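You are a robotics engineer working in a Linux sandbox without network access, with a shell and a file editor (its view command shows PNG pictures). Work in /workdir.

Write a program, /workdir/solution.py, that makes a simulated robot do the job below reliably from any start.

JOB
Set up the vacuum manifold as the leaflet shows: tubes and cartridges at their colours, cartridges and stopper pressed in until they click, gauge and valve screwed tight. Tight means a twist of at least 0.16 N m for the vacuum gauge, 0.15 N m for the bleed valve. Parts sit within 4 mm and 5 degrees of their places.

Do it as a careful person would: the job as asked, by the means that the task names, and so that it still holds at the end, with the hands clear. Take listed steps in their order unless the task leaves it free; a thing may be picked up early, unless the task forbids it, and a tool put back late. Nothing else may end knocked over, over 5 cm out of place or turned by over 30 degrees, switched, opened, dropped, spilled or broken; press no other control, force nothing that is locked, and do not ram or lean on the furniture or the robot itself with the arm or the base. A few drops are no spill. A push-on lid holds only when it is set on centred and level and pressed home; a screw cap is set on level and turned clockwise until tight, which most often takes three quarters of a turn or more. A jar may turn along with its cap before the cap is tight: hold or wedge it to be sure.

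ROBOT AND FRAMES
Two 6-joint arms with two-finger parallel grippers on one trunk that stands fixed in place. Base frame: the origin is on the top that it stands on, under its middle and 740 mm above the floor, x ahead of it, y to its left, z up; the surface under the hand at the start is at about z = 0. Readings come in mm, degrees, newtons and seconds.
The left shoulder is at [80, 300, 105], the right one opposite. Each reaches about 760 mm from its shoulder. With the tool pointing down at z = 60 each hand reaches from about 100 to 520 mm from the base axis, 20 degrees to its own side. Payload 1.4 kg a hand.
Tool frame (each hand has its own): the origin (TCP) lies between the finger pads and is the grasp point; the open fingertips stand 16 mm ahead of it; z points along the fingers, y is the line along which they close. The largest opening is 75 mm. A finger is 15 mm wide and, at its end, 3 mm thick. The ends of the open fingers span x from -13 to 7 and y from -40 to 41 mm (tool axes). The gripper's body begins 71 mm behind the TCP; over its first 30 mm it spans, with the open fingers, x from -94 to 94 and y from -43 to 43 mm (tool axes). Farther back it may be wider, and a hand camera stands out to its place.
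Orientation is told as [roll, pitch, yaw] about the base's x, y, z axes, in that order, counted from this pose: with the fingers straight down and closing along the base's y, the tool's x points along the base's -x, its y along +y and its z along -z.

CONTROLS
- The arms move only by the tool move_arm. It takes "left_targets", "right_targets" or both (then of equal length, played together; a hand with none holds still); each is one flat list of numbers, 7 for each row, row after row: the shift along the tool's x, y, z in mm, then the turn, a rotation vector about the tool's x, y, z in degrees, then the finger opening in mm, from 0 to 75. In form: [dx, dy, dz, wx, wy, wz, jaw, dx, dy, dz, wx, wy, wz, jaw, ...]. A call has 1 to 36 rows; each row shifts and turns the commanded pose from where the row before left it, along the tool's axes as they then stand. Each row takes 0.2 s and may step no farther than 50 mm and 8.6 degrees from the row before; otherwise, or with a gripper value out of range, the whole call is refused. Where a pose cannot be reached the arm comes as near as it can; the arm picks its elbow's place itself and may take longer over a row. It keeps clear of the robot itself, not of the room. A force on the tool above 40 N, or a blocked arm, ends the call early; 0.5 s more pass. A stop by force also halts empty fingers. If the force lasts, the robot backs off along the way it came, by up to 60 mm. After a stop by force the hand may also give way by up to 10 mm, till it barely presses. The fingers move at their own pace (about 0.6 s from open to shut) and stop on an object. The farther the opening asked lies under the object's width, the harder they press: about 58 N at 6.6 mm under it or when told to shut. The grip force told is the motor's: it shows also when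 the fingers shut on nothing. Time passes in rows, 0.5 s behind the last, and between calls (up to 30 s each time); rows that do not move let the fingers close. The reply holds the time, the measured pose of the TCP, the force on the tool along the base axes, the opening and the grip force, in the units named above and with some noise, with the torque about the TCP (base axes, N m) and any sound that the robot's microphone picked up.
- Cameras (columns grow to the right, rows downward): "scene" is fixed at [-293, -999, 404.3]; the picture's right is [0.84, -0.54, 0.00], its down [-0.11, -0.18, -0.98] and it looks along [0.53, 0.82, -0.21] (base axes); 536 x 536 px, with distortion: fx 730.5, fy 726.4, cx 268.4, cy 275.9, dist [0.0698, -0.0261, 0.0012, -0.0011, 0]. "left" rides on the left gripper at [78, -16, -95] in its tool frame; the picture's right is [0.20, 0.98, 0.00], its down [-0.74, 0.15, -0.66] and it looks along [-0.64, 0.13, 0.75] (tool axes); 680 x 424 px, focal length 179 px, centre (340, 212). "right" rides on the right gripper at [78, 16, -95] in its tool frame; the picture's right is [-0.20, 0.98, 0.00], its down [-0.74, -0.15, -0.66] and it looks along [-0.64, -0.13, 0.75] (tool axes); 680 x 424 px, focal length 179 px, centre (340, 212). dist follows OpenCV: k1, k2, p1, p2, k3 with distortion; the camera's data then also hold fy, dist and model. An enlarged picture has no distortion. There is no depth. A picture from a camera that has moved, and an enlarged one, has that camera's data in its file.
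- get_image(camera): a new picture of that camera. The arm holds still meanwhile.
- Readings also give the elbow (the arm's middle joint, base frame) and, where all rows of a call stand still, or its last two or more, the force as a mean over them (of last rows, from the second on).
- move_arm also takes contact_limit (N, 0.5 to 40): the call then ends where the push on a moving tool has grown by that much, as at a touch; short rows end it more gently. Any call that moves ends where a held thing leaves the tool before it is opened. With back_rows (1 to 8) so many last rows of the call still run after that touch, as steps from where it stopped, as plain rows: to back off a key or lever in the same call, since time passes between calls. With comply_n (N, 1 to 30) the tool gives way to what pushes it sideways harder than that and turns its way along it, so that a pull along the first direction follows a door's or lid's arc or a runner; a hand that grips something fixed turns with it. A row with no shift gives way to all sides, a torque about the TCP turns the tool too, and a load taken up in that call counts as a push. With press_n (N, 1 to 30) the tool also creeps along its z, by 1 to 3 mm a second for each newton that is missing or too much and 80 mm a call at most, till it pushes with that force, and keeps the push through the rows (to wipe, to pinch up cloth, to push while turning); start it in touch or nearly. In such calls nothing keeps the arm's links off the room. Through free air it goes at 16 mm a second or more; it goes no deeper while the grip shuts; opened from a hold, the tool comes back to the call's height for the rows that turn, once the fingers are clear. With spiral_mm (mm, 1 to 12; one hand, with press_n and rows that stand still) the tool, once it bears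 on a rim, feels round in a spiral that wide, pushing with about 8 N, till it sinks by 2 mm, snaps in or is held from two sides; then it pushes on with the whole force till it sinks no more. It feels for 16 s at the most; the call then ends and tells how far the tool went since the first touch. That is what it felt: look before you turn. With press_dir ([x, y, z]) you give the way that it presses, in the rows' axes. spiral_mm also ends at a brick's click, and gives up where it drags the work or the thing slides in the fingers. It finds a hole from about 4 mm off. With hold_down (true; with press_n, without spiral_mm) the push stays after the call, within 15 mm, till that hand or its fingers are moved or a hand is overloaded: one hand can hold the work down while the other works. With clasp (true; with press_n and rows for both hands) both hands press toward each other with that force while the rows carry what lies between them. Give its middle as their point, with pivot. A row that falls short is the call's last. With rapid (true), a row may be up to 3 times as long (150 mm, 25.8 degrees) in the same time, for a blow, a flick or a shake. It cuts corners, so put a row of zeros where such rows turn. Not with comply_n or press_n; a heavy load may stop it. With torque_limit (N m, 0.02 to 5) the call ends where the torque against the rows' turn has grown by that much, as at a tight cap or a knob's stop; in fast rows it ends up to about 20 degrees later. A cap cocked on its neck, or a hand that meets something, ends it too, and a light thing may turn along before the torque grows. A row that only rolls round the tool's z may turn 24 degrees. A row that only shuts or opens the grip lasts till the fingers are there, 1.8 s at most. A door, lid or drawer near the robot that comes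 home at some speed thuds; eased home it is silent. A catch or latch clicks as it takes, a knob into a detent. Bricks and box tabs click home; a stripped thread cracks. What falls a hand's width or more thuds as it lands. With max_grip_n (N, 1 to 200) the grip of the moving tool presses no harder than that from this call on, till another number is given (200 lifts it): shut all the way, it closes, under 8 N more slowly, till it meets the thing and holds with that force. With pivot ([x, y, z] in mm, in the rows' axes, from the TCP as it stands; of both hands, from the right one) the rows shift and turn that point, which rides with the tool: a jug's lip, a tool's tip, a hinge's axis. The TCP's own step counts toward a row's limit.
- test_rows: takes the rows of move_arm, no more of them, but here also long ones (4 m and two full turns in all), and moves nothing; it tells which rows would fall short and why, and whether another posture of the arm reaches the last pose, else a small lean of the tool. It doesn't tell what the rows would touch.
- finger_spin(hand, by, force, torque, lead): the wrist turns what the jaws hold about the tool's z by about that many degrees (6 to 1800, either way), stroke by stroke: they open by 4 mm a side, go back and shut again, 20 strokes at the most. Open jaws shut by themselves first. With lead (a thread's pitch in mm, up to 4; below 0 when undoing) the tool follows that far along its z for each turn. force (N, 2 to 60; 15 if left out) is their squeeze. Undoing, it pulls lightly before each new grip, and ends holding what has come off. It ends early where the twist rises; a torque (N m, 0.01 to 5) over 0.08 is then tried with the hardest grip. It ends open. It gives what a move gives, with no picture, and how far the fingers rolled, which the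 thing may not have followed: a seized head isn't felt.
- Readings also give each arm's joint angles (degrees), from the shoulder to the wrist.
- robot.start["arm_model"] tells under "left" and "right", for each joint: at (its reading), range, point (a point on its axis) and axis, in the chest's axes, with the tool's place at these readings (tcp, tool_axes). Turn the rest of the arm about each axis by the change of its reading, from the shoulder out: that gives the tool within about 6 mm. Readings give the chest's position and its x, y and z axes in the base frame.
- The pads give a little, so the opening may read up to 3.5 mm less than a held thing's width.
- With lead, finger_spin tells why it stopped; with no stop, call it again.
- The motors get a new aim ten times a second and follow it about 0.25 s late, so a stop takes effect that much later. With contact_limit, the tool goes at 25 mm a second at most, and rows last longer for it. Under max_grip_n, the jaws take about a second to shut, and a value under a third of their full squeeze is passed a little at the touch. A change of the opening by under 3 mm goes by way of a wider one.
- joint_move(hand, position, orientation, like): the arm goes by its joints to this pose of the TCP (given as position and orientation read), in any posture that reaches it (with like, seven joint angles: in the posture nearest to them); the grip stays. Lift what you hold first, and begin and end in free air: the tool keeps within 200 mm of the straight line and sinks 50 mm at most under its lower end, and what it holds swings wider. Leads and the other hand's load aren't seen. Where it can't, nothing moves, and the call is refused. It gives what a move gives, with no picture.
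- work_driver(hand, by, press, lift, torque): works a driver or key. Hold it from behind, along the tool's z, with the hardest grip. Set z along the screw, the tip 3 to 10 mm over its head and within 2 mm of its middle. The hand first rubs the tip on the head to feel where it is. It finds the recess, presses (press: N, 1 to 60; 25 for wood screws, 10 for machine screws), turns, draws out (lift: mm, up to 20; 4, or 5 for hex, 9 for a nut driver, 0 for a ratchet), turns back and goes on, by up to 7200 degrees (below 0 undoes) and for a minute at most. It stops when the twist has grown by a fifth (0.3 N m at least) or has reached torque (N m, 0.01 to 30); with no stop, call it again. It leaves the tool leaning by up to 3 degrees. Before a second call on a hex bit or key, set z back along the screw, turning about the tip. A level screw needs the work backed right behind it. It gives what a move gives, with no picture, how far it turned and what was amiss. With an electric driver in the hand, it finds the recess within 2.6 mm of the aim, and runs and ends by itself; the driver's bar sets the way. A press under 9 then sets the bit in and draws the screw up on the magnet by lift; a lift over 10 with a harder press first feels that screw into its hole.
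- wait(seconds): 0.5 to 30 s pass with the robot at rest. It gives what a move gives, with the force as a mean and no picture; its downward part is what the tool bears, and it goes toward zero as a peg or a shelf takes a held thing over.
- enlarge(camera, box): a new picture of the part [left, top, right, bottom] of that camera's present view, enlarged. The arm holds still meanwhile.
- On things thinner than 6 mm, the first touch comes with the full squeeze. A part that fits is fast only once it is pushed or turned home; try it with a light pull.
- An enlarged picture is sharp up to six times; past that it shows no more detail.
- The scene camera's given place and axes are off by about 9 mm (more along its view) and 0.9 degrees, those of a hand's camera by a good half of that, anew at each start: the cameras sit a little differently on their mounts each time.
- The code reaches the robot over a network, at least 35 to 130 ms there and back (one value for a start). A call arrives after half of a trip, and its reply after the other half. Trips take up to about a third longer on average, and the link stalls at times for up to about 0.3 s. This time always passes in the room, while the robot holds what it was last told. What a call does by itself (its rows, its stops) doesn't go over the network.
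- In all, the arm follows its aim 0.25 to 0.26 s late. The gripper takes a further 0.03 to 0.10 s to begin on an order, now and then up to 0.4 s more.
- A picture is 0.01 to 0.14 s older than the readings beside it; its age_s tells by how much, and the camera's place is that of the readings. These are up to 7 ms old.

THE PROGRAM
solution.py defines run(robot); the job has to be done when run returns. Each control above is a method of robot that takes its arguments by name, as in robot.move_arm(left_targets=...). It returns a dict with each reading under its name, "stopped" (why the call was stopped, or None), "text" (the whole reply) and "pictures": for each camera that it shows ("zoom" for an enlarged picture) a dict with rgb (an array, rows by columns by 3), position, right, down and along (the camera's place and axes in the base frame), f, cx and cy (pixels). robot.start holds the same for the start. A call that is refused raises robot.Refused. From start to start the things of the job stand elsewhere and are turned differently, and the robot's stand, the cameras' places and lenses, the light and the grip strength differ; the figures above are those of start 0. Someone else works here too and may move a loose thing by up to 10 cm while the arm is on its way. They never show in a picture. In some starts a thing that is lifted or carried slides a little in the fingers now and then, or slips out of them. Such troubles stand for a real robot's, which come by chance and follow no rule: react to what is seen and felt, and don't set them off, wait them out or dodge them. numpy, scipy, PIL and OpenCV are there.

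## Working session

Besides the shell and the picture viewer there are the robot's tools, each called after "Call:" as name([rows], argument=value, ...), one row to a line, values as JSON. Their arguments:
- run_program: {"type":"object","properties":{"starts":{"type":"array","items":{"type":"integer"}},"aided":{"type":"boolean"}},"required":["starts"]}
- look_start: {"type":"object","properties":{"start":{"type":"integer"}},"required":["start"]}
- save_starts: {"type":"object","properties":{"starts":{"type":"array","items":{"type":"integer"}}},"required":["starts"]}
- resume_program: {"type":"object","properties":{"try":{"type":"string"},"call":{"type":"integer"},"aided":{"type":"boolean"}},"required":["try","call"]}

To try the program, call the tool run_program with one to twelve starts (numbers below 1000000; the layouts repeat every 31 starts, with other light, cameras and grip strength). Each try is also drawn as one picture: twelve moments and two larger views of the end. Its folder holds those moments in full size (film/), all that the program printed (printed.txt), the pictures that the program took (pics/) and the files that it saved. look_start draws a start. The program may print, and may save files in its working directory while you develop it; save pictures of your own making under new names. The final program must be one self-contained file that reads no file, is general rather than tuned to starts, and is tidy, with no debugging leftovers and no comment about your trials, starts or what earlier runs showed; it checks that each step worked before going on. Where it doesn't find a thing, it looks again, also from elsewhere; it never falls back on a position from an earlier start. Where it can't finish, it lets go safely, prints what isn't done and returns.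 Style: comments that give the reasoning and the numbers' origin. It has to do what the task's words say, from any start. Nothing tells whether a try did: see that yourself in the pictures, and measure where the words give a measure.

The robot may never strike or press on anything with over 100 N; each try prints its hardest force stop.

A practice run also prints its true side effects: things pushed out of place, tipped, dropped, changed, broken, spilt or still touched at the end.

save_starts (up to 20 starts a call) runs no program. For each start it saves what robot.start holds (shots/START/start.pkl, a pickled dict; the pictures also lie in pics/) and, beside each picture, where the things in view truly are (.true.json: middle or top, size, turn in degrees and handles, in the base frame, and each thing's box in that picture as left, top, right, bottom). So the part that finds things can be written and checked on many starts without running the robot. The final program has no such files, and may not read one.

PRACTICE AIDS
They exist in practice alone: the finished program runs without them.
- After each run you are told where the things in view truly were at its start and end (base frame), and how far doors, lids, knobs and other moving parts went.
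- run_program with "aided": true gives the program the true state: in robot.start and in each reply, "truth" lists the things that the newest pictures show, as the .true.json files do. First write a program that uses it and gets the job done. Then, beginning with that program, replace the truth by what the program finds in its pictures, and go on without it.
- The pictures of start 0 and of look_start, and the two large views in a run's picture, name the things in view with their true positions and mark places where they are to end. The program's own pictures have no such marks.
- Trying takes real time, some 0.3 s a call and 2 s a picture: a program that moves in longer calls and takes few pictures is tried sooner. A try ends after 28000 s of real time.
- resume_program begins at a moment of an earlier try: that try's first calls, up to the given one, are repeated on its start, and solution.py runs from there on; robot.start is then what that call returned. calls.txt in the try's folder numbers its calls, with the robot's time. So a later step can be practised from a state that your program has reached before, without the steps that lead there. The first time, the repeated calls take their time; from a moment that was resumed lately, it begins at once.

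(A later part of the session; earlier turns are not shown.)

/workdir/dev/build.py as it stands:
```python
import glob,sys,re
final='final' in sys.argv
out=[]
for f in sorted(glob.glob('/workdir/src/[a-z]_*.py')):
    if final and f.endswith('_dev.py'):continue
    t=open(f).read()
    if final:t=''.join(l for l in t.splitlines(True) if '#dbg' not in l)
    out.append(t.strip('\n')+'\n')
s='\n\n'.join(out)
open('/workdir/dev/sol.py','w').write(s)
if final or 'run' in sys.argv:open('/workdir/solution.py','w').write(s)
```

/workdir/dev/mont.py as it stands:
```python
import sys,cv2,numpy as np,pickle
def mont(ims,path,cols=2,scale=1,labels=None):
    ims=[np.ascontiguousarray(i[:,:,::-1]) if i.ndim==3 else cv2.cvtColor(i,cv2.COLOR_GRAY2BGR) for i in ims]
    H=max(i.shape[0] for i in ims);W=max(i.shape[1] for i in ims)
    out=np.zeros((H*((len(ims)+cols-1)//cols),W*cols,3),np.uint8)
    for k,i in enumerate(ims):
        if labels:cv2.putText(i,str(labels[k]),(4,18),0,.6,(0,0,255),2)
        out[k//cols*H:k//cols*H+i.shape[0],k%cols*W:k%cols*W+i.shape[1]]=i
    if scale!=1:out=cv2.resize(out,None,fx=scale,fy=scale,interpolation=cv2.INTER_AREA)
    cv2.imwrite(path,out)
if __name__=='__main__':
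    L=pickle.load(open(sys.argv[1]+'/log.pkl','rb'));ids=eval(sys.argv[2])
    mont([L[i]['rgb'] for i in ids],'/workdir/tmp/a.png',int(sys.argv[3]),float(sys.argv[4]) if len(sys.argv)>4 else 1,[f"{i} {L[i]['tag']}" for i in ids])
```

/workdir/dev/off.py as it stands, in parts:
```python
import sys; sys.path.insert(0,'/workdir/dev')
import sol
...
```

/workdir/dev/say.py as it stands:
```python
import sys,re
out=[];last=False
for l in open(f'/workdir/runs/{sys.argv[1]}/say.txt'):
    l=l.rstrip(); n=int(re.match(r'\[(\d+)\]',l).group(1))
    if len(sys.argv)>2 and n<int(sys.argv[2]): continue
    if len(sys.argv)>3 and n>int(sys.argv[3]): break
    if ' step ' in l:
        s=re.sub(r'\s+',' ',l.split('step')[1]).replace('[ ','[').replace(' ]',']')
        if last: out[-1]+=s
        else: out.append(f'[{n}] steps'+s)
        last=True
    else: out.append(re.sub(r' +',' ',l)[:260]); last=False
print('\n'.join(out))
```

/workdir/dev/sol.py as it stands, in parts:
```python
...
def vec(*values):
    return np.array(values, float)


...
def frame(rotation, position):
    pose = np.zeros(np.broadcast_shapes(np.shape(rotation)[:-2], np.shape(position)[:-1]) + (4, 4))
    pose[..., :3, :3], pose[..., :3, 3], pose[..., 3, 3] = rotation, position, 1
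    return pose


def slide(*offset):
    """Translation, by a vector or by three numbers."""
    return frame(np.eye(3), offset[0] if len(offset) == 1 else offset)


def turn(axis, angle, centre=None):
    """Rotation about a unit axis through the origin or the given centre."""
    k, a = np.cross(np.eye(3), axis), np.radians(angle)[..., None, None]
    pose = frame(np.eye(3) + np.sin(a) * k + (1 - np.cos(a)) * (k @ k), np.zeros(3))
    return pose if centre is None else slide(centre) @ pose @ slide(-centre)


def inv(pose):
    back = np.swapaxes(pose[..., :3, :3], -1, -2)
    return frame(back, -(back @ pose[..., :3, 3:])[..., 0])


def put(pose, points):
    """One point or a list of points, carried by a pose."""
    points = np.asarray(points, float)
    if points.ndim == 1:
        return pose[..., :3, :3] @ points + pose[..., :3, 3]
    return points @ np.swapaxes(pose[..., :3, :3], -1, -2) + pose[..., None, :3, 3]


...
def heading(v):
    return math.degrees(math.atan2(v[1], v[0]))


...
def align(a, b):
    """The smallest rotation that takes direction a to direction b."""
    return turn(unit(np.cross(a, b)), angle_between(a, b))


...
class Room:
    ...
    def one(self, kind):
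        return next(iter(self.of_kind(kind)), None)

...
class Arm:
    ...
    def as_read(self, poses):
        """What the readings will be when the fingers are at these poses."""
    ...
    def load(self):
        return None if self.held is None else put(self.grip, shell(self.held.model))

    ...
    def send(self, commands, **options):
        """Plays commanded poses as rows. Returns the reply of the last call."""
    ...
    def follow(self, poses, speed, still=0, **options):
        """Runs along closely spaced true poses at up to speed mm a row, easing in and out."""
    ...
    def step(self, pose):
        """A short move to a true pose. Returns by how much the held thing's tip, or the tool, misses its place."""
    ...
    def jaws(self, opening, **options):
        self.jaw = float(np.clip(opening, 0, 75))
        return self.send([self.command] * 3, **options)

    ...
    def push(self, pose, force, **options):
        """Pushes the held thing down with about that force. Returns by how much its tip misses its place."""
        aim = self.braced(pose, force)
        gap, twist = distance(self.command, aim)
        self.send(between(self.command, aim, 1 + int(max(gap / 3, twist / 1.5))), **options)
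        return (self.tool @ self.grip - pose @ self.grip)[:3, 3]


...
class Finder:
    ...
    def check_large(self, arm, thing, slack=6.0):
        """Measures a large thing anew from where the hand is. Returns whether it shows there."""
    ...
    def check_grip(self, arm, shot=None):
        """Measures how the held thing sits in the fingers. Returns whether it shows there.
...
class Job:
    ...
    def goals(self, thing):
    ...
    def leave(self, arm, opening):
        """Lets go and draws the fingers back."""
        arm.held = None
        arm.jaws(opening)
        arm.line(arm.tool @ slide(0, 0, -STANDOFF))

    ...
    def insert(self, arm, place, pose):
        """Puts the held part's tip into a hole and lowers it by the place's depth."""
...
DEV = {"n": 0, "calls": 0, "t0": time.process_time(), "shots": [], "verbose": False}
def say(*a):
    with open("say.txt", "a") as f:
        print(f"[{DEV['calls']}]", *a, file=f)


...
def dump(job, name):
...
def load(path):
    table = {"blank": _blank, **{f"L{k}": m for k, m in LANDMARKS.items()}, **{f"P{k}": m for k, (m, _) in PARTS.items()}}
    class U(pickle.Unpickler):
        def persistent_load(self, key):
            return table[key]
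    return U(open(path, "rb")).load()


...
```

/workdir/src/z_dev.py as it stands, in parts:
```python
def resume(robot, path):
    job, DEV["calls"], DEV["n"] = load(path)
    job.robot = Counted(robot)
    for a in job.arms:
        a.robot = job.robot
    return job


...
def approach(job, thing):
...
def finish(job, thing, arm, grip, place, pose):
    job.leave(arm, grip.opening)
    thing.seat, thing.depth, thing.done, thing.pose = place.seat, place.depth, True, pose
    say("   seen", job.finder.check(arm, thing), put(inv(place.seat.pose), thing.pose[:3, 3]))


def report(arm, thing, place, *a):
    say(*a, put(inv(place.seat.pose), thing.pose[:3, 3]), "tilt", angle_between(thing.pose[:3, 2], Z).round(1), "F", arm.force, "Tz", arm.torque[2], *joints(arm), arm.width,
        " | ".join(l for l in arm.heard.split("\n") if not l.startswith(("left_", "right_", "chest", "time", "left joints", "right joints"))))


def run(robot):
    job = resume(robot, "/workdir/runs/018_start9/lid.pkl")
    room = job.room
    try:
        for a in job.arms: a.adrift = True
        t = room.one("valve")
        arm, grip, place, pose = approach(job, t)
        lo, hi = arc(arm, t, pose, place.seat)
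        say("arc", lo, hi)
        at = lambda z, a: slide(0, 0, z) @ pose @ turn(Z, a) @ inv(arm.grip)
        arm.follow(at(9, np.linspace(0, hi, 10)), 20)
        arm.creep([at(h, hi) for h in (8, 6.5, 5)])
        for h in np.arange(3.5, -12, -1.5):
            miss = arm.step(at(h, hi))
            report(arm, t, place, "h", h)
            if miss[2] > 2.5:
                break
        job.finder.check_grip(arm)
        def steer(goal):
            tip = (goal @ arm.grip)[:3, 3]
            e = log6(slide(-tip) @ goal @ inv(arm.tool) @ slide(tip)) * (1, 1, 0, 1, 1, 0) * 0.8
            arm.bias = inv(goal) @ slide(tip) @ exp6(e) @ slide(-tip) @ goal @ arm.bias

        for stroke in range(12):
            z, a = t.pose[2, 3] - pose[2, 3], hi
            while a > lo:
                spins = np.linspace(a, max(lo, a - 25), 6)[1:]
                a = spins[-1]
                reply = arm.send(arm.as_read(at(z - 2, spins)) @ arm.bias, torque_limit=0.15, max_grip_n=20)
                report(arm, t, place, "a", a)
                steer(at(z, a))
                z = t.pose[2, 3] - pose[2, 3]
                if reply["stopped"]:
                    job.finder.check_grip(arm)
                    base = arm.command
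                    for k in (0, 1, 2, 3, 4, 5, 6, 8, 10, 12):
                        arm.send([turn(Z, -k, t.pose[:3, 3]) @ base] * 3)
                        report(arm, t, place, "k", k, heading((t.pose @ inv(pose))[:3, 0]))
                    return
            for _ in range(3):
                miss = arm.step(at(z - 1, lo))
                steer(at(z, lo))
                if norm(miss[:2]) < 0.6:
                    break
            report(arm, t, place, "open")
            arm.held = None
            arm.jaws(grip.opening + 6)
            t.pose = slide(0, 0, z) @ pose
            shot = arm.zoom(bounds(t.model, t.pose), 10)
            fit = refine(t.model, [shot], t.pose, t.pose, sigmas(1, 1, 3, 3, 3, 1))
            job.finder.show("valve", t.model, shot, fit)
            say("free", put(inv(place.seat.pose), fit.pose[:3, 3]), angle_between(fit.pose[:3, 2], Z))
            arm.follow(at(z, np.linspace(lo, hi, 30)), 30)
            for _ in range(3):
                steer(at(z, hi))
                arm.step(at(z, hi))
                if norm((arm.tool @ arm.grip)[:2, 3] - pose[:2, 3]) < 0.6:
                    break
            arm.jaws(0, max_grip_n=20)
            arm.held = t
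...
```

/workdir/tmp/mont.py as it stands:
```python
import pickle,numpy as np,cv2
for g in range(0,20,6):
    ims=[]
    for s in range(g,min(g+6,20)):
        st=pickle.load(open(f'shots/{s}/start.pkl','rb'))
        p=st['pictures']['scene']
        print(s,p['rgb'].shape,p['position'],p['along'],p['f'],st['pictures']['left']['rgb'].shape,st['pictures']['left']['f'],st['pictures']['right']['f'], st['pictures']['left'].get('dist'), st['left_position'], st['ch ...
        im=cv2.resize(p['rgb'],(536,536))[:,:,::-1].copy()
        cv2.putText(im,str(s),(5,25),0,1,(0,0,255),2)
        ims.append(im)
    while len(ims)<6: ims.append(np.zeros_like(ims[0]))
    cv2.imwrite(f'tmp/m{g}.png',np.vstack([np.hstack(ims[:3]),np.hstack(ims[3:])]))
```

```bash
cd /workdir && cat src/a_geo.py src/d_calib.py; ls runs; ls shots | head -30
```

```text
"""Sets up the vacuum manifold: rack, tubes, lid, gauge, valve, stopcocks, stopper, cartridges.

Everything is found with the two hand cameras, by fitting outlines of the parts to the pictures.
The large parts double as landmarks from which the errors of the arms' readings are estimated.
Lengths are mm, angles degrees, poses 4x4 matrices in the base frame.
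"""
import heapq
import itertools
import math

import cv2
import numpy as np
from scipy import ndimage
from scipy.spatial import ConvexHull
from scipy.spatial.transform import Rotation

cv2.setNumThreads(1)

# ---------------------------------------------------------------------------------------------
# Geometry. Most helpers also take stacks of poses.

X, Y, Z = np.eye(3)
EYE = np.eye(4)
norm = np.linalg.norm


def vec(*values):
    return np.array(values, float)


def unit(v):
    return v / np.maximum(norm(v, axis=-1, keepdims=True), 1e-12)


def frame(rotation, position):
    pose = np.zeros(np.broadcast_shapes(np.shape(rotation)[:-2], np.shape(position)[:-1]) + (4, 4))
    pose[..., :3, :3], pose[..., :3, 3], pose[..., 3, 3] = rotation, position, 1
    return pose


def slide(*offset):
    """Translation, by a vector or by three numbers."""
    return frame(np.eye(3), offset[0] if len(offset) == 1 else offset)


def turn(axis, angle, centre=None):
    """Rotation about a unit axis through the origin or the given centre."""
    k, a = np.cross(np.eye(3), axis), np.radians(angle)[..., None, None]
    pose = frame(np.eye(3) + np.sin(a) * k + (1 - np.cos(a)) * (k @ k), np.zeros(3))
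    return pose if centre is None else slide(centre) @ pose @ slide(-centre)


def inv(pose):
    back = np.swapaxes(pose[..., :3, :3], -1, -2)
    return frame(back, -(back @ pose[..., :3, 3:])[..., 0])


def put(pose, points):
    """One point or a list of points, carried by a pose."""
    points = np.asarray(points, float)
    if points.ndim == 1:
        return pose[..., :3, :3] @ points + pose[..., :3, 3]
    return points @ np.swapaxes(pose[..., :3, :3], -1, -2) + pose[..., None, :3, 3]


def exp6(x):
    """Pose from a shift and a rotation vector (radians)."""
    return frame(Rotation.from_rotvec(np.array(x, float)[..., 3:]).as_matrix(), x[..., :3])


def log6(pose):
    return np.concatenate([pose[..., :3, 3], Rotation.from_matrix(pose[..., :3, :3]).as_rotvec()], -1)


def adjoint(pose):
    """Carries small motions (shift, rotation) from the pose's own frame to the outer one."""
    out, r = np.zeros(pose.shape[:-2] + (6, 6)), pose[..., :3, :3]
    out[..., :3, :3] = out[..., 3:, 3:] = r
    out[..., :3, 3:] = np.cross(pose[..., :3, 3:], r, axis=-2)
    return out


def sigmas(*values):
    """Three lengths and three angles as a vector in mm and radians."""
    return np.r_[values[:3], np.radians(values[3:])]


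def angle_between(a, b):
    return np.degrees(np.arccos(np.clip((unit(a) * unit(b)).sum(-1), -1, 1)))


def wrap(angle):
    return (angle + 180) % 360 - 180


def heading(v):
    return math.degrees(math.atan2(v[1], v[0]))


def upright(x, y, z, yaw):
    return slide(x, y, z) @ turn(Z, yaw)


def levelled(pose, z):
    """The upright pose at height z that is nearest to the given one."""
    return upright(pose[0, 3], pose[1, 3], z, heading(pose[:3, 0]))


def align(a, b):
    """The smallest rotation that takes direction a to direction b."""
    return turn(unit(np.cross(a, b)), angle_between(a, b))


def between(a, b, count):
    """Poses on the straight way from a (left out) to b."""
    t = np.arange(1, count + 1)[:, None] / count
    spin = Rotation.from_rotvec(t * log6(inv(a) @ b)[3:]).as_matrix()
    return frame(a[:3, :3] @ spin, a[:3, 3] + t * (b[:3, 3] - a[:3, 3]))


def distance(a, b):
    """How far apart two poses are: mm, degrees."""
    x = log6(inv(a) @ b)
    return norm(x[..., :3], axis=-1), np.degrees(norm(x[..., 3:], axis=-1))


def corners(lo, hi):
    return np.array(list(itertools.product(*zip(lo, hi))), float)


def hull(points):
    """Outward planes (normal, offset) of the convex hull."""
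    return np.unique(ConvexHull(points).equations.round(5), axis=0)


def hidden(points, eye, solids, shrink=0.25):
    """Which points have one of the convex solids between them and the eye."""
    out = np.zeros(len(points), bool)
    for planes in solids:
        a = points @ planes[:, :3].T + planes[:, 3] + shrink
        b = (eye - points) @ planes[:, :3].T
        t = -a / np.where(abs(b) < 1e-9, 1e-9, b)
        out |= np.maximum(np.where(b < 0, t, 0).max(1), 0) < np.minimum(np.where(b >= 0, t, 1).min(1), 1)
    return out


# ---------------------------------------------------------------------------------------------
# Arm kinematics. Link lengths and joint ranges are those of the robot's arm_model.
# side is +1 for the left arm and -1 for the right, which is its mirror image.

JOINT_LOW = vec(-148, -88, 2, -88, 2, -118)
JOINT_HIGH = vec(173, 118, 175, 88, 178, 118)
UPPER_ARM, FOREARM, FOREARM_RISE, WRIST = 264.0, 245.0, 60.0, 74.0
FLANGE_TO_TOOL = slide(166.3, 0, -43.96) @ turn(Y, 90)
TOOL_DOWN = turn(Y, 180)


def arm_base(side):
    return vec(60, 300 * side, 105)


def joint_axes(side):
    """Each joint's axis in the frame of the link that it moves."""
    return [-side * Z, Y, Y, Y, side * Z, -side * X]


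def links(side, q):
    """Frames of the six links, each with its origin on its joint, and of the tool."""
    offsets = [arm_base(side), (20, 0, 0), (0, 0, UPPER_ARM), (FOREARM, 0, FOREARM_RISE), (WRIST, 0, 0), (0, 0, 0)]
    angles = np.moveaxis(q - vec(0, 0, 90, 0, 90, 0), -1, 0)
    frames = [EYE]
    for offset, axis, angle in zip(offsets, joint_axes(side), angles):
        frames.append(frames[-1] @ slide(offset) @ turn(axis, angle))
    return frames[1:] + [frames[-1] @ FLANGE_TO_TOOL]


def forward(side, q):
    return links(side, q)[6]


def inverse(side, pose):
    """Joint angles (elbow up) for a tool pose; NaN beyond the arm's length."""
    flange = pose @ inv(FLANGE_TO_TOOL)
    w = flange[..., :3, 3] - arm_base(side)
    swing = np.arctan2(w[..., 1], w[..., 0])
    r = turn(Z, -np.degrees(swing)) @ flange
    pitch = np.arctan2(-r[..., 2, 0], r[..., 0, 0])
    pitch = np.where(pitch < -2, pitch + 2 * np.pi, pitch)
    out = np.hypot(w[..., 0], w[..., 1]) - 20 - WRIST * np.cos(pitch)
    up = w[..., 2] + WRIST * np.sin(pitch)
    length = math.hypot(FOREARM, FOREARM_RISE)
    cosine = (out ** 2 + up ** 2 - UPPER_ARM ** 2 - length ** 2) / (2 * UPPER_ARM * length)
    bend = np.arccos(np.where(abs(cosine) <= 1, cosine, np.nan))
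    shoulder = np.arctan2(out, up) - np.arctan2(length * np.sin(bend), UPPER_ARM + length * np.cos(bend))
    elbow = bend + math.atan2(FOREARM_RISE, FOREARM)
    return np.degrees(np.stack([-side * swing, shoulder, elbow, pitch - shoulder - elbow + np.pi / 2,
                                side * np.arcsin(np.clip(r[..., 1, 0], -1, 1)) + np.pi / 2,
                                -side * np.arctan2(-r[..., 1, 2], r[..., 1, 1])], -1))


def margin(q):
    """Degrees to the nearest joint limit. The elbow also keeps off its stretched position (13.8)."""
    low = np.maximum(JOINT_LOW, vec(-148, -88, 22, -88, 12, -118))
    high = np.minimum(JOINT_HIGH, vec(173, 118, 175, 88, 168, 118))
    return np.nan_to_num(np.minimum(q - low, high - q).min(-1), nan=-99)


def nominal_camera(side):
    """Pose of the hand's camera in the tool frame, from the robot's description."""
    u, _, v = np.linalg.svd(np.array([[0.203 * side, 0.9792, 0], [-0.7384, 0.153 * side, -0.6568],
                                      [-0.6432, 0.1332 * side, 0.7541]]).T)
    return frame(u @ v, (78.3, -16.3 * side, -94.7))
# ---------------------------------------------------------------------------------------------
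# Calibration. The readings come from the motors, so the cameras truly lie up to a centimetre and
# some degrees off. The error is modelled per arm as: an offset of each joint, a give of each
# joint under the arm's weight, a shift and tilt of the base and a shift and turn of the camera.

JOINT_OFFSETS, GIVE, BASE, MOUNT, ARM_TERMS = slice(0, 6), slice(6, 10), slice(10, 15), slice(15, 21), 21
# Expected values and spreads; the gives (degrees per N m, joints 2 to 5) were measured on the arm.
ARM_MEAN = np.r_[np.zeros(6), 0.05, 0.05, 0.26, 0.53, np.zeros(11)]
ARM_SPREAD = np.r_[1.5, 1.5, 1.5, 1.5, 1.5, 2.5, 0.03, 0.03, 0.06, 0.1, 6, 6, 5, np.radians([0.8, 0.8]),
                   sigmas(5, 5, 6, 0.5, 0.5, 0.5)]
# Mass (kg) of each link from the upper arm on, and its middle in the link's frame.
MASSES = [(1.47, (0, 0, 132)), (0.98, (122, 0, 30)), (0.47, (59, 0, 35)), (0.40, (15, 0, 0)), (0.75, (81, 0, -6))]
ARM_NOISE = sigmas(0.3, 0.3, 0.3, 0.05, 0.05, 0.05)  # what this model leaves unexplained at the camera


def weight_torques(side, frames):
    """Torque (N m) of the arm's weight about each joint."""
    torques = np.zeros(frames[0].shape[:-2] + (6,))
    for j, axis in enumerate(joint_axes(side)):
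        for k, (mass, middle) in enumerate(MASSES, 1):
            if k >= j:
                lever = put(frames[k], middle) - frames[j][..., :3, 3]
                torques[..., j] += mass * 9.81e-3 * (np.cross(lever, -Z) * (frames[j][..., :3, :3] @ axis)).sum(-1)
    return torques


def correction(side, terms, q, slopes=False):
    """The motion that takes the hand from where it is read to where it is.

    With slopes, also its derivatives by the first 15 terms, as small motions in the base frame.
    """
    frames = links(side, q)
    torques = weight_torques(side, frames)
    offsets = terms[JOINT_OFFSETS] + np.r_[0, terms[GIVE], 0] * torques
    offsets[..., 4:] += 0.06 * np.tanh(torques[..., 4:] / 0.03)  # backlash of the two small motors
    foot = slide(arm_base(side) * (1, 1, 0))
    base = foot @ exp6(np.r_[terms[BASE], 0]) @ inv(foot)
    true = [base @ f for f in links(side, q + offsets)]
    motion = true[6] @ inv(frames[6])
    if not slopes:
        return motion
    joints = np.stack([adjoint(f)[..., 3:] @ np.radians(a) for f, a in zip(true, joint_axes(side))], -1)
    standing = np.broadcast_to(adjoint(foot)[:, :5], joints.shape[:-1] + (5,))
    return motion, np.concatenate([joints, joints[..., 1:5] * torques[..., None, 1:5], standing], -1)


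class Calibration:
    """Least-squares estimate of both arms' errors and of where the landmarks stand."""

    def __init__(self):
        self.terms = {1: ARM_MEAN.copy(), -1: ARM_MEAN.copy()}
        self.places, self.heights, self.sightings = [], [], []

    def camera(self, side, q, read):
        terms = self.terms[side]
        return correction(side, terms, q) @ read @ exp6(terms[MOUNT])

    def landmark(self, pose, z):
        """Registers a thing that stands upright at about the height z; returns its number."""
        self.places.append(levelled(pose, z))
        self.heights.append(z)
        return len(self.places) - 1

    def add(self, shot, number, fit):
        seen = inv(shot.cam) @ fit.pose
        spread = adjoint(inv(seen)) * ARM_NOISE
        weight = np.linalg.inv(np.linalg.cholesky(np.linalg.inv(fit.information) + spread @ spread.T))
        self.sightings.append((shot.side, shot.q, shot.read, number, seen, weight))

    def solve(self, rounds=3):
        """Returns each sighting's remaining error in standard deviations. Large ones count less."""
        sides, qs, reads, numbers, seen, weights = map(np.array, zip(*self.sightings))
        count = 2 * ARM_TERMS + 4 * len(self.places)
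        errors = np.zeros(len(sides))
        for step in range(rounds):
            places = np.array(self.places)[numbers]
            rows, gaps = np.zeros((len(sides), 6, count)), np.zeros((len(sides), 6))
            for first, side in ((0, 1), (ARM_TERMS, -1)):
                mine = np.flatnonzero(sides == side)
                if len(mine):
                    motion, slopes = correction(side, self.terms[side], qs[mine], slopes=True)
                    camera = motion @ reads[mine] @ exp6(self.terms[side][MOUNT])
                    gaps[mine] = log6(inv(camera @ seen[mine]) @ places[mine])
                    rows[mine, :, first:first + ARM_TERMS] = adjoint(inv(places[mine])) @ np.concatenate(
                        [slopes, adjoint(camera)], -1)
            for k, axis in enumerate((0, 1, 2, 5)):
                rows[np.arange(len(sides)), axis, 2 * ARM_TERMS + 4 * numbers + k] = -1
            rows, gaps = (weights @ rows).reshape(-1, count), (weights @ gaps[..., None]).ravel()
            # A landmark is free on the table; its height is known to about half a millimetre.
            spread = np.r_[ARM_SPREAD, ARM_SPREAD, np.tile((100, 100, 0.5, 1), len(self.places))]
            away = np.concatenate([self.terms[1] - ARM_MEAN, self.terms[-1] - ARM_MEAN]
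                                  + [(0, 0, p[2, 3] - z, 0) for p, z in zip(self.places, self.heights)])
            for _ in range(3):
                trusted = rows.T * np.repeat(1 / (1 + (errors / 5) ** 2), 6)
                x = np.linalg.solve(trusted @ rows + np.diag(spread ** -2), trusted @ gaps - away / spread ** 2)
                errors = norm((gaps - rows @ x).reshape(-1, 6), axis=1)
            self.terms[1] += x[:ARM_TERMS]
            self.terms[-1] += x[ARM_TERMS:2 * ARM_TERMS]
            for i, (dx, dy, dz, spin) in enumerate(x[2 * ARM_TERMS:].reshape(-1, 4)):
                self.places[i] = self.places[i] @ upright(dx, dy, dz, math.degrees(spin))
        return errors
002_start1
003_start10
004_start10
005_start10
006_start10
007_start0
007_start15
007_start8
008_start0
008_start10
008_start41
009_start0
009_start15
009_start16
009_start2
009_start5
009_start7
009_start8
009_start9
010_start10
011_start0
011_start7
011_start9
012_start10
013_start0
013_start10
013_start15
013_start9
014_start10
015_start10
016_start10
017_start0
017_start15
017_start9
018_start9
019_start9
020_start9
021_start9
022_start9
023_start9
0
1
10
11
12
13
14
15
16
17
18
19
2
3
4
5
6
7
8
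9
```

View /workdir/start0/pics/000_scene.png

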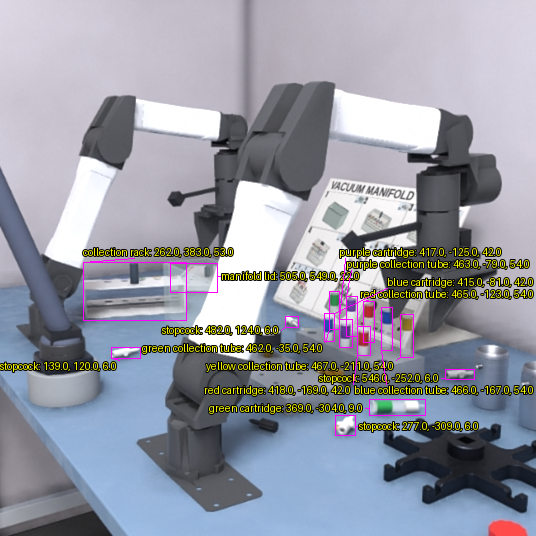

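```bash
cd /workdir && python3 - <<'E'
import re
t=open('src/z_dev.py').read()
t=t[:t.index('def run(robot):')]+'''def run(robot):
    job = resume(robot, "/workdir/runs/023_start9/end.pkl")
    room = job.room
    try:
        t = room.one("valve"); arm = job.arms[0]; place = job.goals(t)[0]
        pose = slide(t.pose[:3, 3]) @ align(t.pose[:3, 2], Z) @ frame(t.pose[:3, :3], np.zeros(3))
        at = lambda z, a: slide(0, 0, z) @ pose @ turn(Z, a) @ inv(arm.grip)
        done = False
        for stroke, squeeze in enumerate((12, 20, 30, 58)):
            arm.jaws(0, max_grip_n=squeeze)
            arm.held = t
            say("squeeze", squeeze, DEV["last"]["left_grasp_force"])
            if stroke == 1:
                arm.send(arm.as_read(at(-1, np.arange(-3, -91, -3))) @ arm.bias, torque_limit=0.2)
                report(arm, t, place, "limit", heading((t.pose @ inv(pose))[:3, 0]))
                a0 = heading((t.pose @ inv(pose))[:3, 0])
            else:
                a0 = 0
            for a in np.arange(a0 - 10, -91, -10):
                arm.send(arm.as_read(at(-1, a + vec(7.5, 5, 2.5, 0, 0, 0))) @ arm.bias)
                report(arm, t, place, "a", a, round(heading((t.pose @ inv(pose))[:3, 0]), 1))
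                done = "crack" in arm.heard
                if done: break
            a = heading((t.pose @ inv(pose))[:3, 0])
            arm.held = None
            arm.jaws(41)
            report(arm, t, place, "open")
            arm.follow(at(0, np.linspace(a, 0, 30)), 30)
            job.finder.check_large(arm, place.seat, 4)
            if done: break
        job.leave(arm, 41)
        t.pose, t.seat, t.done = slide(0, 0, -6) @ place.pose, place.seat, True
        t = room.one("stopper")
        arm, grip, place, pose = approach(job, t)
        at = lambda z: slide(0, 0, z) @ pose @ inv(arm.grip)
        for h in (15, 10, 6, 3, 0, -2, -4):
            arm.step(at(h))
            report(arm, t, place, "h", h)
            if "snap" in arm.heard: break
        else:
            for f in (2, 4, 6, 8, 10, 12, 15):
                arm.push(at(-4), f)
                report(arm, t, place, "f", f)
                if "snap" in arm.heard: break
        arm.step(at(0))
        job.finder.check_grip(arm)
        finish(job, t, arm, grip, place, pose)
    except Trouble as e:
        print("TROUBLE", e)
    finally:
        dump(job, "end")
'''
open('src/z_dev.py','w').write(t)
E
python3 dev/build.py run; python3 - <<'E'
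import sys; sys.path.insert(0,'/workdir/dev')
from off import *
for r in ('017_start0','017_start9','017_start15'):
    job=load(f'/workdir/runs/{r}/found.pkl')[0]
    b=job.room.one('block'); k=job.room.one('tank')
    print(r,'tank',k.pose[:3,3],heading(k.pose[:3,0]),[(t.name,put(inv(b.pose),t.pose[:3,3]).round().tolist(),round(t.pose[2,2],1)) for t in job.room.things if t.kind in('gauge','valve','stopper')])
E
```

```text
017_start0 tank [331.7 163.7   0.1] -89.10042856689888 [('stopper', [370.0, 60.0, 6.0], np.float64(-0.0))]
017_start9 tank [337.5 209.4  -0.4] -90.07541527452739 [('valve', [47.0, 25.0, 14.0], np.float64(1.0)), ('stopper', [59.0, -212.0, 7.0], np.float64(-0.0)), ('gauge', [-45.0, -136.0, 51.0], np.float64(-1.0))]
017_start15 tank [278.9 558.2   0.2] -90.50984827530644 [('gauge', [-45.0, 24.0, 11.0], np.float64(1.0)), ('valve', [44.0, 24.0, 12.0], np.float64(1.0)), ('stopper', [91.0, -32.0, 6.0], np.float64(-0.0))]
```

Call:
resume_program(try="023_start9", call=376)

```text
start 9: the program ran to its end; ended at 700 s after 83 calls; force stops 0; side effects: none; picture: runs/024_start9/film.png
truly, at the start (base frame, mm): collection rack middle [210.0, 521.0, 53.0], turned -90.0 degrees; manifold lid middle [478.0, 547.0, 22.0], turned -167.0 degrees; red collection tube middle [494.0, -68.0, 54.0], turned -94.0 degrees; stopcock middle [209.0, 344.0, 6.0], turned 81.0 degrees; yellow collection tube middle [488.0, -156.0, 54.0], turned -94.0 degrees; stopcock middle [461.0, 176.0, 6.0], turned 134.0 degrees; green collection tube middle [501.0, 19.0, 54.0], turned -94.0 degrees; stopcock middle [111.0, -189.0, 6.0], turned -151.0 degrees; blue collection tube middle [491.0, -112.0, 54.0], turned -94.0 degrees; stopcock middle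 [176.0, 24.0, 6.0], turned -121.0 degrees; purple collection tube middle [497.0, -25.0, 54.0], turned -94.0 degrees; stopcock middle [448.0, 123.0, 6.0], turned -135.0 degrees; red cartridge middle [443.0, -109.0, 42.0], turned 86.0 degrees; yellow cartridge middle [420.0, 23.0, 9.0], turned -3.0 degrees; green cartridge middle [366.0, -239.0, 9.0], turned 39.0 degrees; blue cartridge middle [450.0, -21.0, 42.0], turned 86.0 degrees
truly, at the end (base frame, mm): collection rack middle [210.0, 521.0, 53.0], turned -90.0 degrees; manifold lid middle [327.0, 211.0, 138.0], turned -91.0 degrees; red collection tube middle [494.0, -68.0, 54.0], turned -94.0 degrees; stopcock middle [209.0, 344.0, 6.0], turned 81.0 degrees; yellow collection tube middle [488.0, -156.0, 54.0], turned -94.0 degrees; stopcock middle [461.0, 176.0, 6.0], turned 134.0 degrees; green collection tube middle [501.0, 19.0, 54.0], turned -94.0 degrees; stopcock middle [111.0, -189.0, 6.0], turned -151.0 degrees; blue collection tube middle [491.0, -112.0, 54.0], turned -94.0 degrees; purple collection tube middle [497.0, -25.0, 54.0], turned -94.0 degrees; stopcock middle [448.0, 123.0, 6.0], turned -135.0 degrees; red cartridge middle [443.0, -109.0, 42.0], turned 86.0 degrees; yellow cartridge middle [420.0, 23.0, 9.0], turned -3.0 degrees; green cartridge middle [366.0, -239.0, 9.0], turned 39.0 degrees; blue cartridge middle [450.0, -21.0, 42.0], turned 86.0 degrees; purple cartridge middle [335.0, -36.0, 9.0], turned -3.0 degrees
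CHECKPOINT end call 459 cpu 4 {'move_arm': (71, 292, 404), 'enlarge': (12, 17, 0)}
```

```bash
cd /workdir && python3 dev/say.py 024_start9 | sed -E 's/ dq .* tau \[[^]]*\]//' | cut -c1-200
```

```text
[377] squeeze 12 16.4
[378] a -10 -8.6 [76. 25.3 13.1] tilt 0.5 F [ 2.5 -3.8 2.7] Tz 0.22 24.9
[379] a -20 -18.3 [76.2 25.9 13. ] tilt 0.7 F [-1.6 -0.5 0. ] Tz 0.18 24.9
[380] a -30 -28.4 [76.7 27.2 13.5] tilt 0.6 F [ 1.6 -2.6 1.3] Tz 0.18 25.3
[381] a -40 -39.1 [76.9 26.1 13.2] tilt 0.8 F [ 4. -4.4 2.5] Tz 0.14 25.0
[382] a -50 -48.6 [77.8 27.5 13. ] tilt 1.0 F [ 0.3 -1.2 0.1] Tz 0.23 25.1
[383] a -60 -58.8 [78.1 26.9 13.3] tilt 1.0 F [-3.8 0.6 0. ] Tz 0.11 25.0
[384] a -70 -68.7 [78.4 26.1 13.4] tilt 1.3 F [-0.1 -3. -0.1] Tz 0.21 25.1
[385] a -80 -79.0 [78.3 25.7 13.4] tilt 1.1 F [ 2.2 -2.7 2.5] Tz 0.14 25.1
[386] a -90 -88.4 [78. 25.1 13.1] tilt 1.0 F [-5.9 0.5 -1.3] Tz 0.16 25.1
[387] open [78. 25.1 13.1] tilt 1.0 F [ 0.8 -0.8 0.8] Tz 0.07 41.1
[389] fit 120 lid g0.91 n525 p0.00 [337.4 210.2 114.5]
[389] residual 10.1
[390] squeeze 20 16.1
[391] [598s l torqu0.2] F [-1.7 1.2 0.4] T [0.02, -0.02, -0.08] e [ 2.3 -1.9 -1.2] [ 3.2 -2.6 71.1] w 24.9 stopped in row 8 (left hand): the torque grew by the amount asked; the commanded pose is now 
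[391] limit -18.573471006094017 [75.5 27.4 13.5] tilt 0.9 F [-1.7 1.2 0.4] Tz -0.08 24.9 stopped in row 8 (left hand): the torque grew by the amount asked; the commanded pose is now th
[392] a -28.573471006094017 -26.7 [76.5 26.5 13.3] tilt 0.5 F [-4.6 2.4 0.1] Tz 0.24 25.0
[393] a -38.57347100609402 -37.2 [76.6 25.4 13.1] tilt 0.3 F [ 2.8 -1.8 4.7] Tz 0.15 25.0
[394] a -48.57347100609402 -46.4 [76.7 24.6 13.2] tilt 0.3 F [ 2.3 -2.6 1.8] Tz 0.32 25.0
[395] a -58.57347100609402 -57.0 [78.1 25.5 13.3] tilt 0.4 F [ 2.8 -1.8 1.2] Tz 0.19 25.0
[396] a -68.57347100609402 -66.8 [77.2 25.1 13.1] tilt 0.4 F [-4.6 0.9 0. ] Tz 0.24 25.0
[397] a -78.57347100609402 -76.9 [78.1 25.8 13.3] tilt 0.8 F [ 1. -1.2 1.2] Tz 0.25 25.1
[398] a -88.57347100609402 -86.8 [76.4 24.5 13.2] tilt 0.2 F [-4. -0.1 0.1] Tz 0.22 24.9
[399] open [76.4 24.5 13.2] tilt 0.2 F [ 3.3 -2. 1.2] Tz 0.05 40.9
[401] fit 121 lid g0.92 n518 p0.00 [337.5 210.1 114.5]
[401] residual 2.5
[402] squeeze 30 28.3
[403] a -10 -6.9 [75.8 22.7 13.2] tilt 0.3 F [ 1.3 -2.2 4.3] Tz 0.39 24.8
[404] a -20 -17.2 [76. 24.7 13.2] tilt 0.5 F [ 2.8 -2.2 3.8] Tz 0.34 24.9
[405] a -30 -27.2 [75.9 25.2 13.3] tilt 0.5 F [ 2.2 -1.7 1.5] Tz 0.43 24.8
[406] a -40 -37.8 [77.1 26.3 13.2] tilt 0.6 F [ 2. -0.9 1. ] Tz 0.22 25.0
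[407] a -50 -47.4 [76.5 24.9 12.9] tilt 0.4 F [ 2.4 -3. 4. ] Tz 0.33 24.8
[408] a -60 -57.3 [77.6 25.8 13.4] tilt 0.6 F [ 2.6 -2.3 0.1] Tz 0.41 24.9
[409] a -70 -67.7 [77.2 25.5 13.2] tilt 0.7 F [ 0.1 -0.8 -0.2] Tz 0.31 24.8
[410] a -80 -76.9 [77.2 23.7 13.1] tilt 0.6 F [-3.6 0.8 0.7] Tz 0.46 24.8
[411] a -90 -88.2 [78.6 24.2 13.3] tilt 1.0 F [-3.4 0.9 -0.3] Tz 0.28 24.8
[412] open [78.6 24.2 13.3] tilt 1.0 F [-2.5 1.9 -2.4] Tz 0.02 40.8
[414] fit 122 lid g0.93 n522 p0.00 [337.4 210.2 114.8]
[414] residual 2.1
[415] squeeze 58 60.4
[416] a -10 -5.2 [76.2 23.5 14. ] tilt 1.0 F [ 1.5 -3.4 4. ] Tz 0.83 24.4
[417] a -20 -15.4 [76. 23.3 13.5] tilt 1.0 F [-3.9 -0.1 0.2] Tz 0.74 24.6
[418] a -30 -25.6 [76.6 24.7 13.6] tilt 1.0 F [ 2.1 -3.7 5. ] Tz 0.74 24.4
[419] a -40 -34.7 [77.4 26. 13.5] tilt 1.2 F [ 1.2 -2.5 0.5] Tz 0.85 24.6
[420] a -50 -46.0 [77. 24.3 13.3] tilt 0.9 F [ 2.4 -2.1 3.3] Tz 0.62 24.4
[421] a -60 -54.6 [77.8 25.6 13.2] tilt 1.2 F [-3.5 -1. 0.3] Tz 0.84 24.5
[422] a -70 -65.8 [78.5 25.2 13.4] tilt 1.2 F [-3.7 0.9 -0.6] Tz 0.68 24.5
[423] a -80 -75.0 [77.7 25.3 13.4] tilt 0.9 F [-4.1 -0.3 0.3] Tz 0.89 24.5
[424] a -90 -86.0 [78.9 24.9 13.5] tilt 1.5 F [-3.1 -1.1 1.1] Tz 0.68 24.5
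[425] open [78.9 24.9 13.5] tilt 1.5 F [-0.7 0.3 0.4] Tz 0.07 41.5
[427] fit 123 lid g0.91 n525 p0.00 [337.5 210. 114.6]
[427] residual 2.4
[429] plan stopper 2.6 hops 1 left slant -50 w 14.8
[430] command off [-0.3 -1.4 -1.8]
[431] fit 124 stopper g0.86 n43 p1.00 [ 70.9 -125. 8.4]
[431] moved by [-4.2 3.7 0.2] tilt 1.0
[432] steps [0.4 0.3 -0.6] [-1.7 -1. 1.6] [0.1 -0.2 0.6] [-0.3 0.5 -0.7] [-0.2 0.1 0.]
[437] closed 13.4 of 14.8 grip 59.6
[439] fit 125 held stopper g0.00 n0 p0.00 [ 71.4 -125.9 18.8]
[441] fit 126 held stopper g0.89 n56 p0.00 [319.9 124.8 144. ]
[441] grip changed [ 0.3 -0.3 0.9] [-0.1 3. -0.3] tip [ 2.3 0.9 -0.3]
[442] fit 127 lid g0.98 n464 p0.00 [336.7 212.5 113.5]
[442] residual 4.7
[442] seat seen True
[443] steps [1.8 -1.8 -2.5] [0.1 -0.6 -0.2]
[445] fit 128 held stopper g0.83 n59 p0.00 [317.6 124.7 139.4]
[445] grip changed [ 0.2 0.1 -0. ] [-0.1 0.2 -0.2] tip [ 0.2 -0.1 0.2]
[445] fit 128 aim lid g0.99 n117 p0.00 [337.1 210.6 113.9]
[445] aim changed [-0.2 0.5 -0.6]
[446] steps [0.1 -0. 0.5] [-0.2 -0.3 0.2] [0.2 0.6 -0.1] [0.2 -0.5 0.5]
[449] h 15 [ 85.1 -19. 13.9] tilt 0.2 F [ 1.3 -0.2 1. ] Tz 0.0 13.3
[450] steps [0.2 -0.6 0.4]
[450] h 10 [ 85.1 -18.9 8.8] tilt 0.2 F [-0.3 0. 2.8] Tz -0.04 13.3
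[451] steps [0.2 -0.5 0.4]
[451] h 6 [ 85. -18.9 4.8] tilt 0.2 F [ 0.8 -1.7 2.7] Tz -0.02 13.3
[452] steps [-0.2 -0.7 1.]
[452] h 3 [ 85.2 -19.3 2.4] tilt 0.2 F [ 0.3 -0.1 2.1] Tz 0.0 13.3
[453] steps [0.6 0.1 1.5]
[453] h 0 [ 84.4 -18.6 -0.1] tilt 0.6 F [ 0.8 -3.1 0.8] Tz -0.03 13.3 heard: snap
[454] steps [0.7 0.1 1.4]
[455] fit 129 held stopper g0.68 n25 p0.00 [310.2 123.3 112.4]
[455] grip changed [-2.5 0.3 0.7] [ 0.1 -13.1 0.4] tip [-7.6 -2.7 -1.8] SLIP
[458] fit 130 lid g0.87 n488 p0.00 [337.2 210.7 114.1]
[458] residual 1.9
[459] fit 131 stopper g0.84 n75 p1.00 [317.1 126. 112.6]
[459] moved by [-0. 0.1 -0.1] tilt 0.1
[459] seen True [ 84.4 -19.2 -1.7]
```

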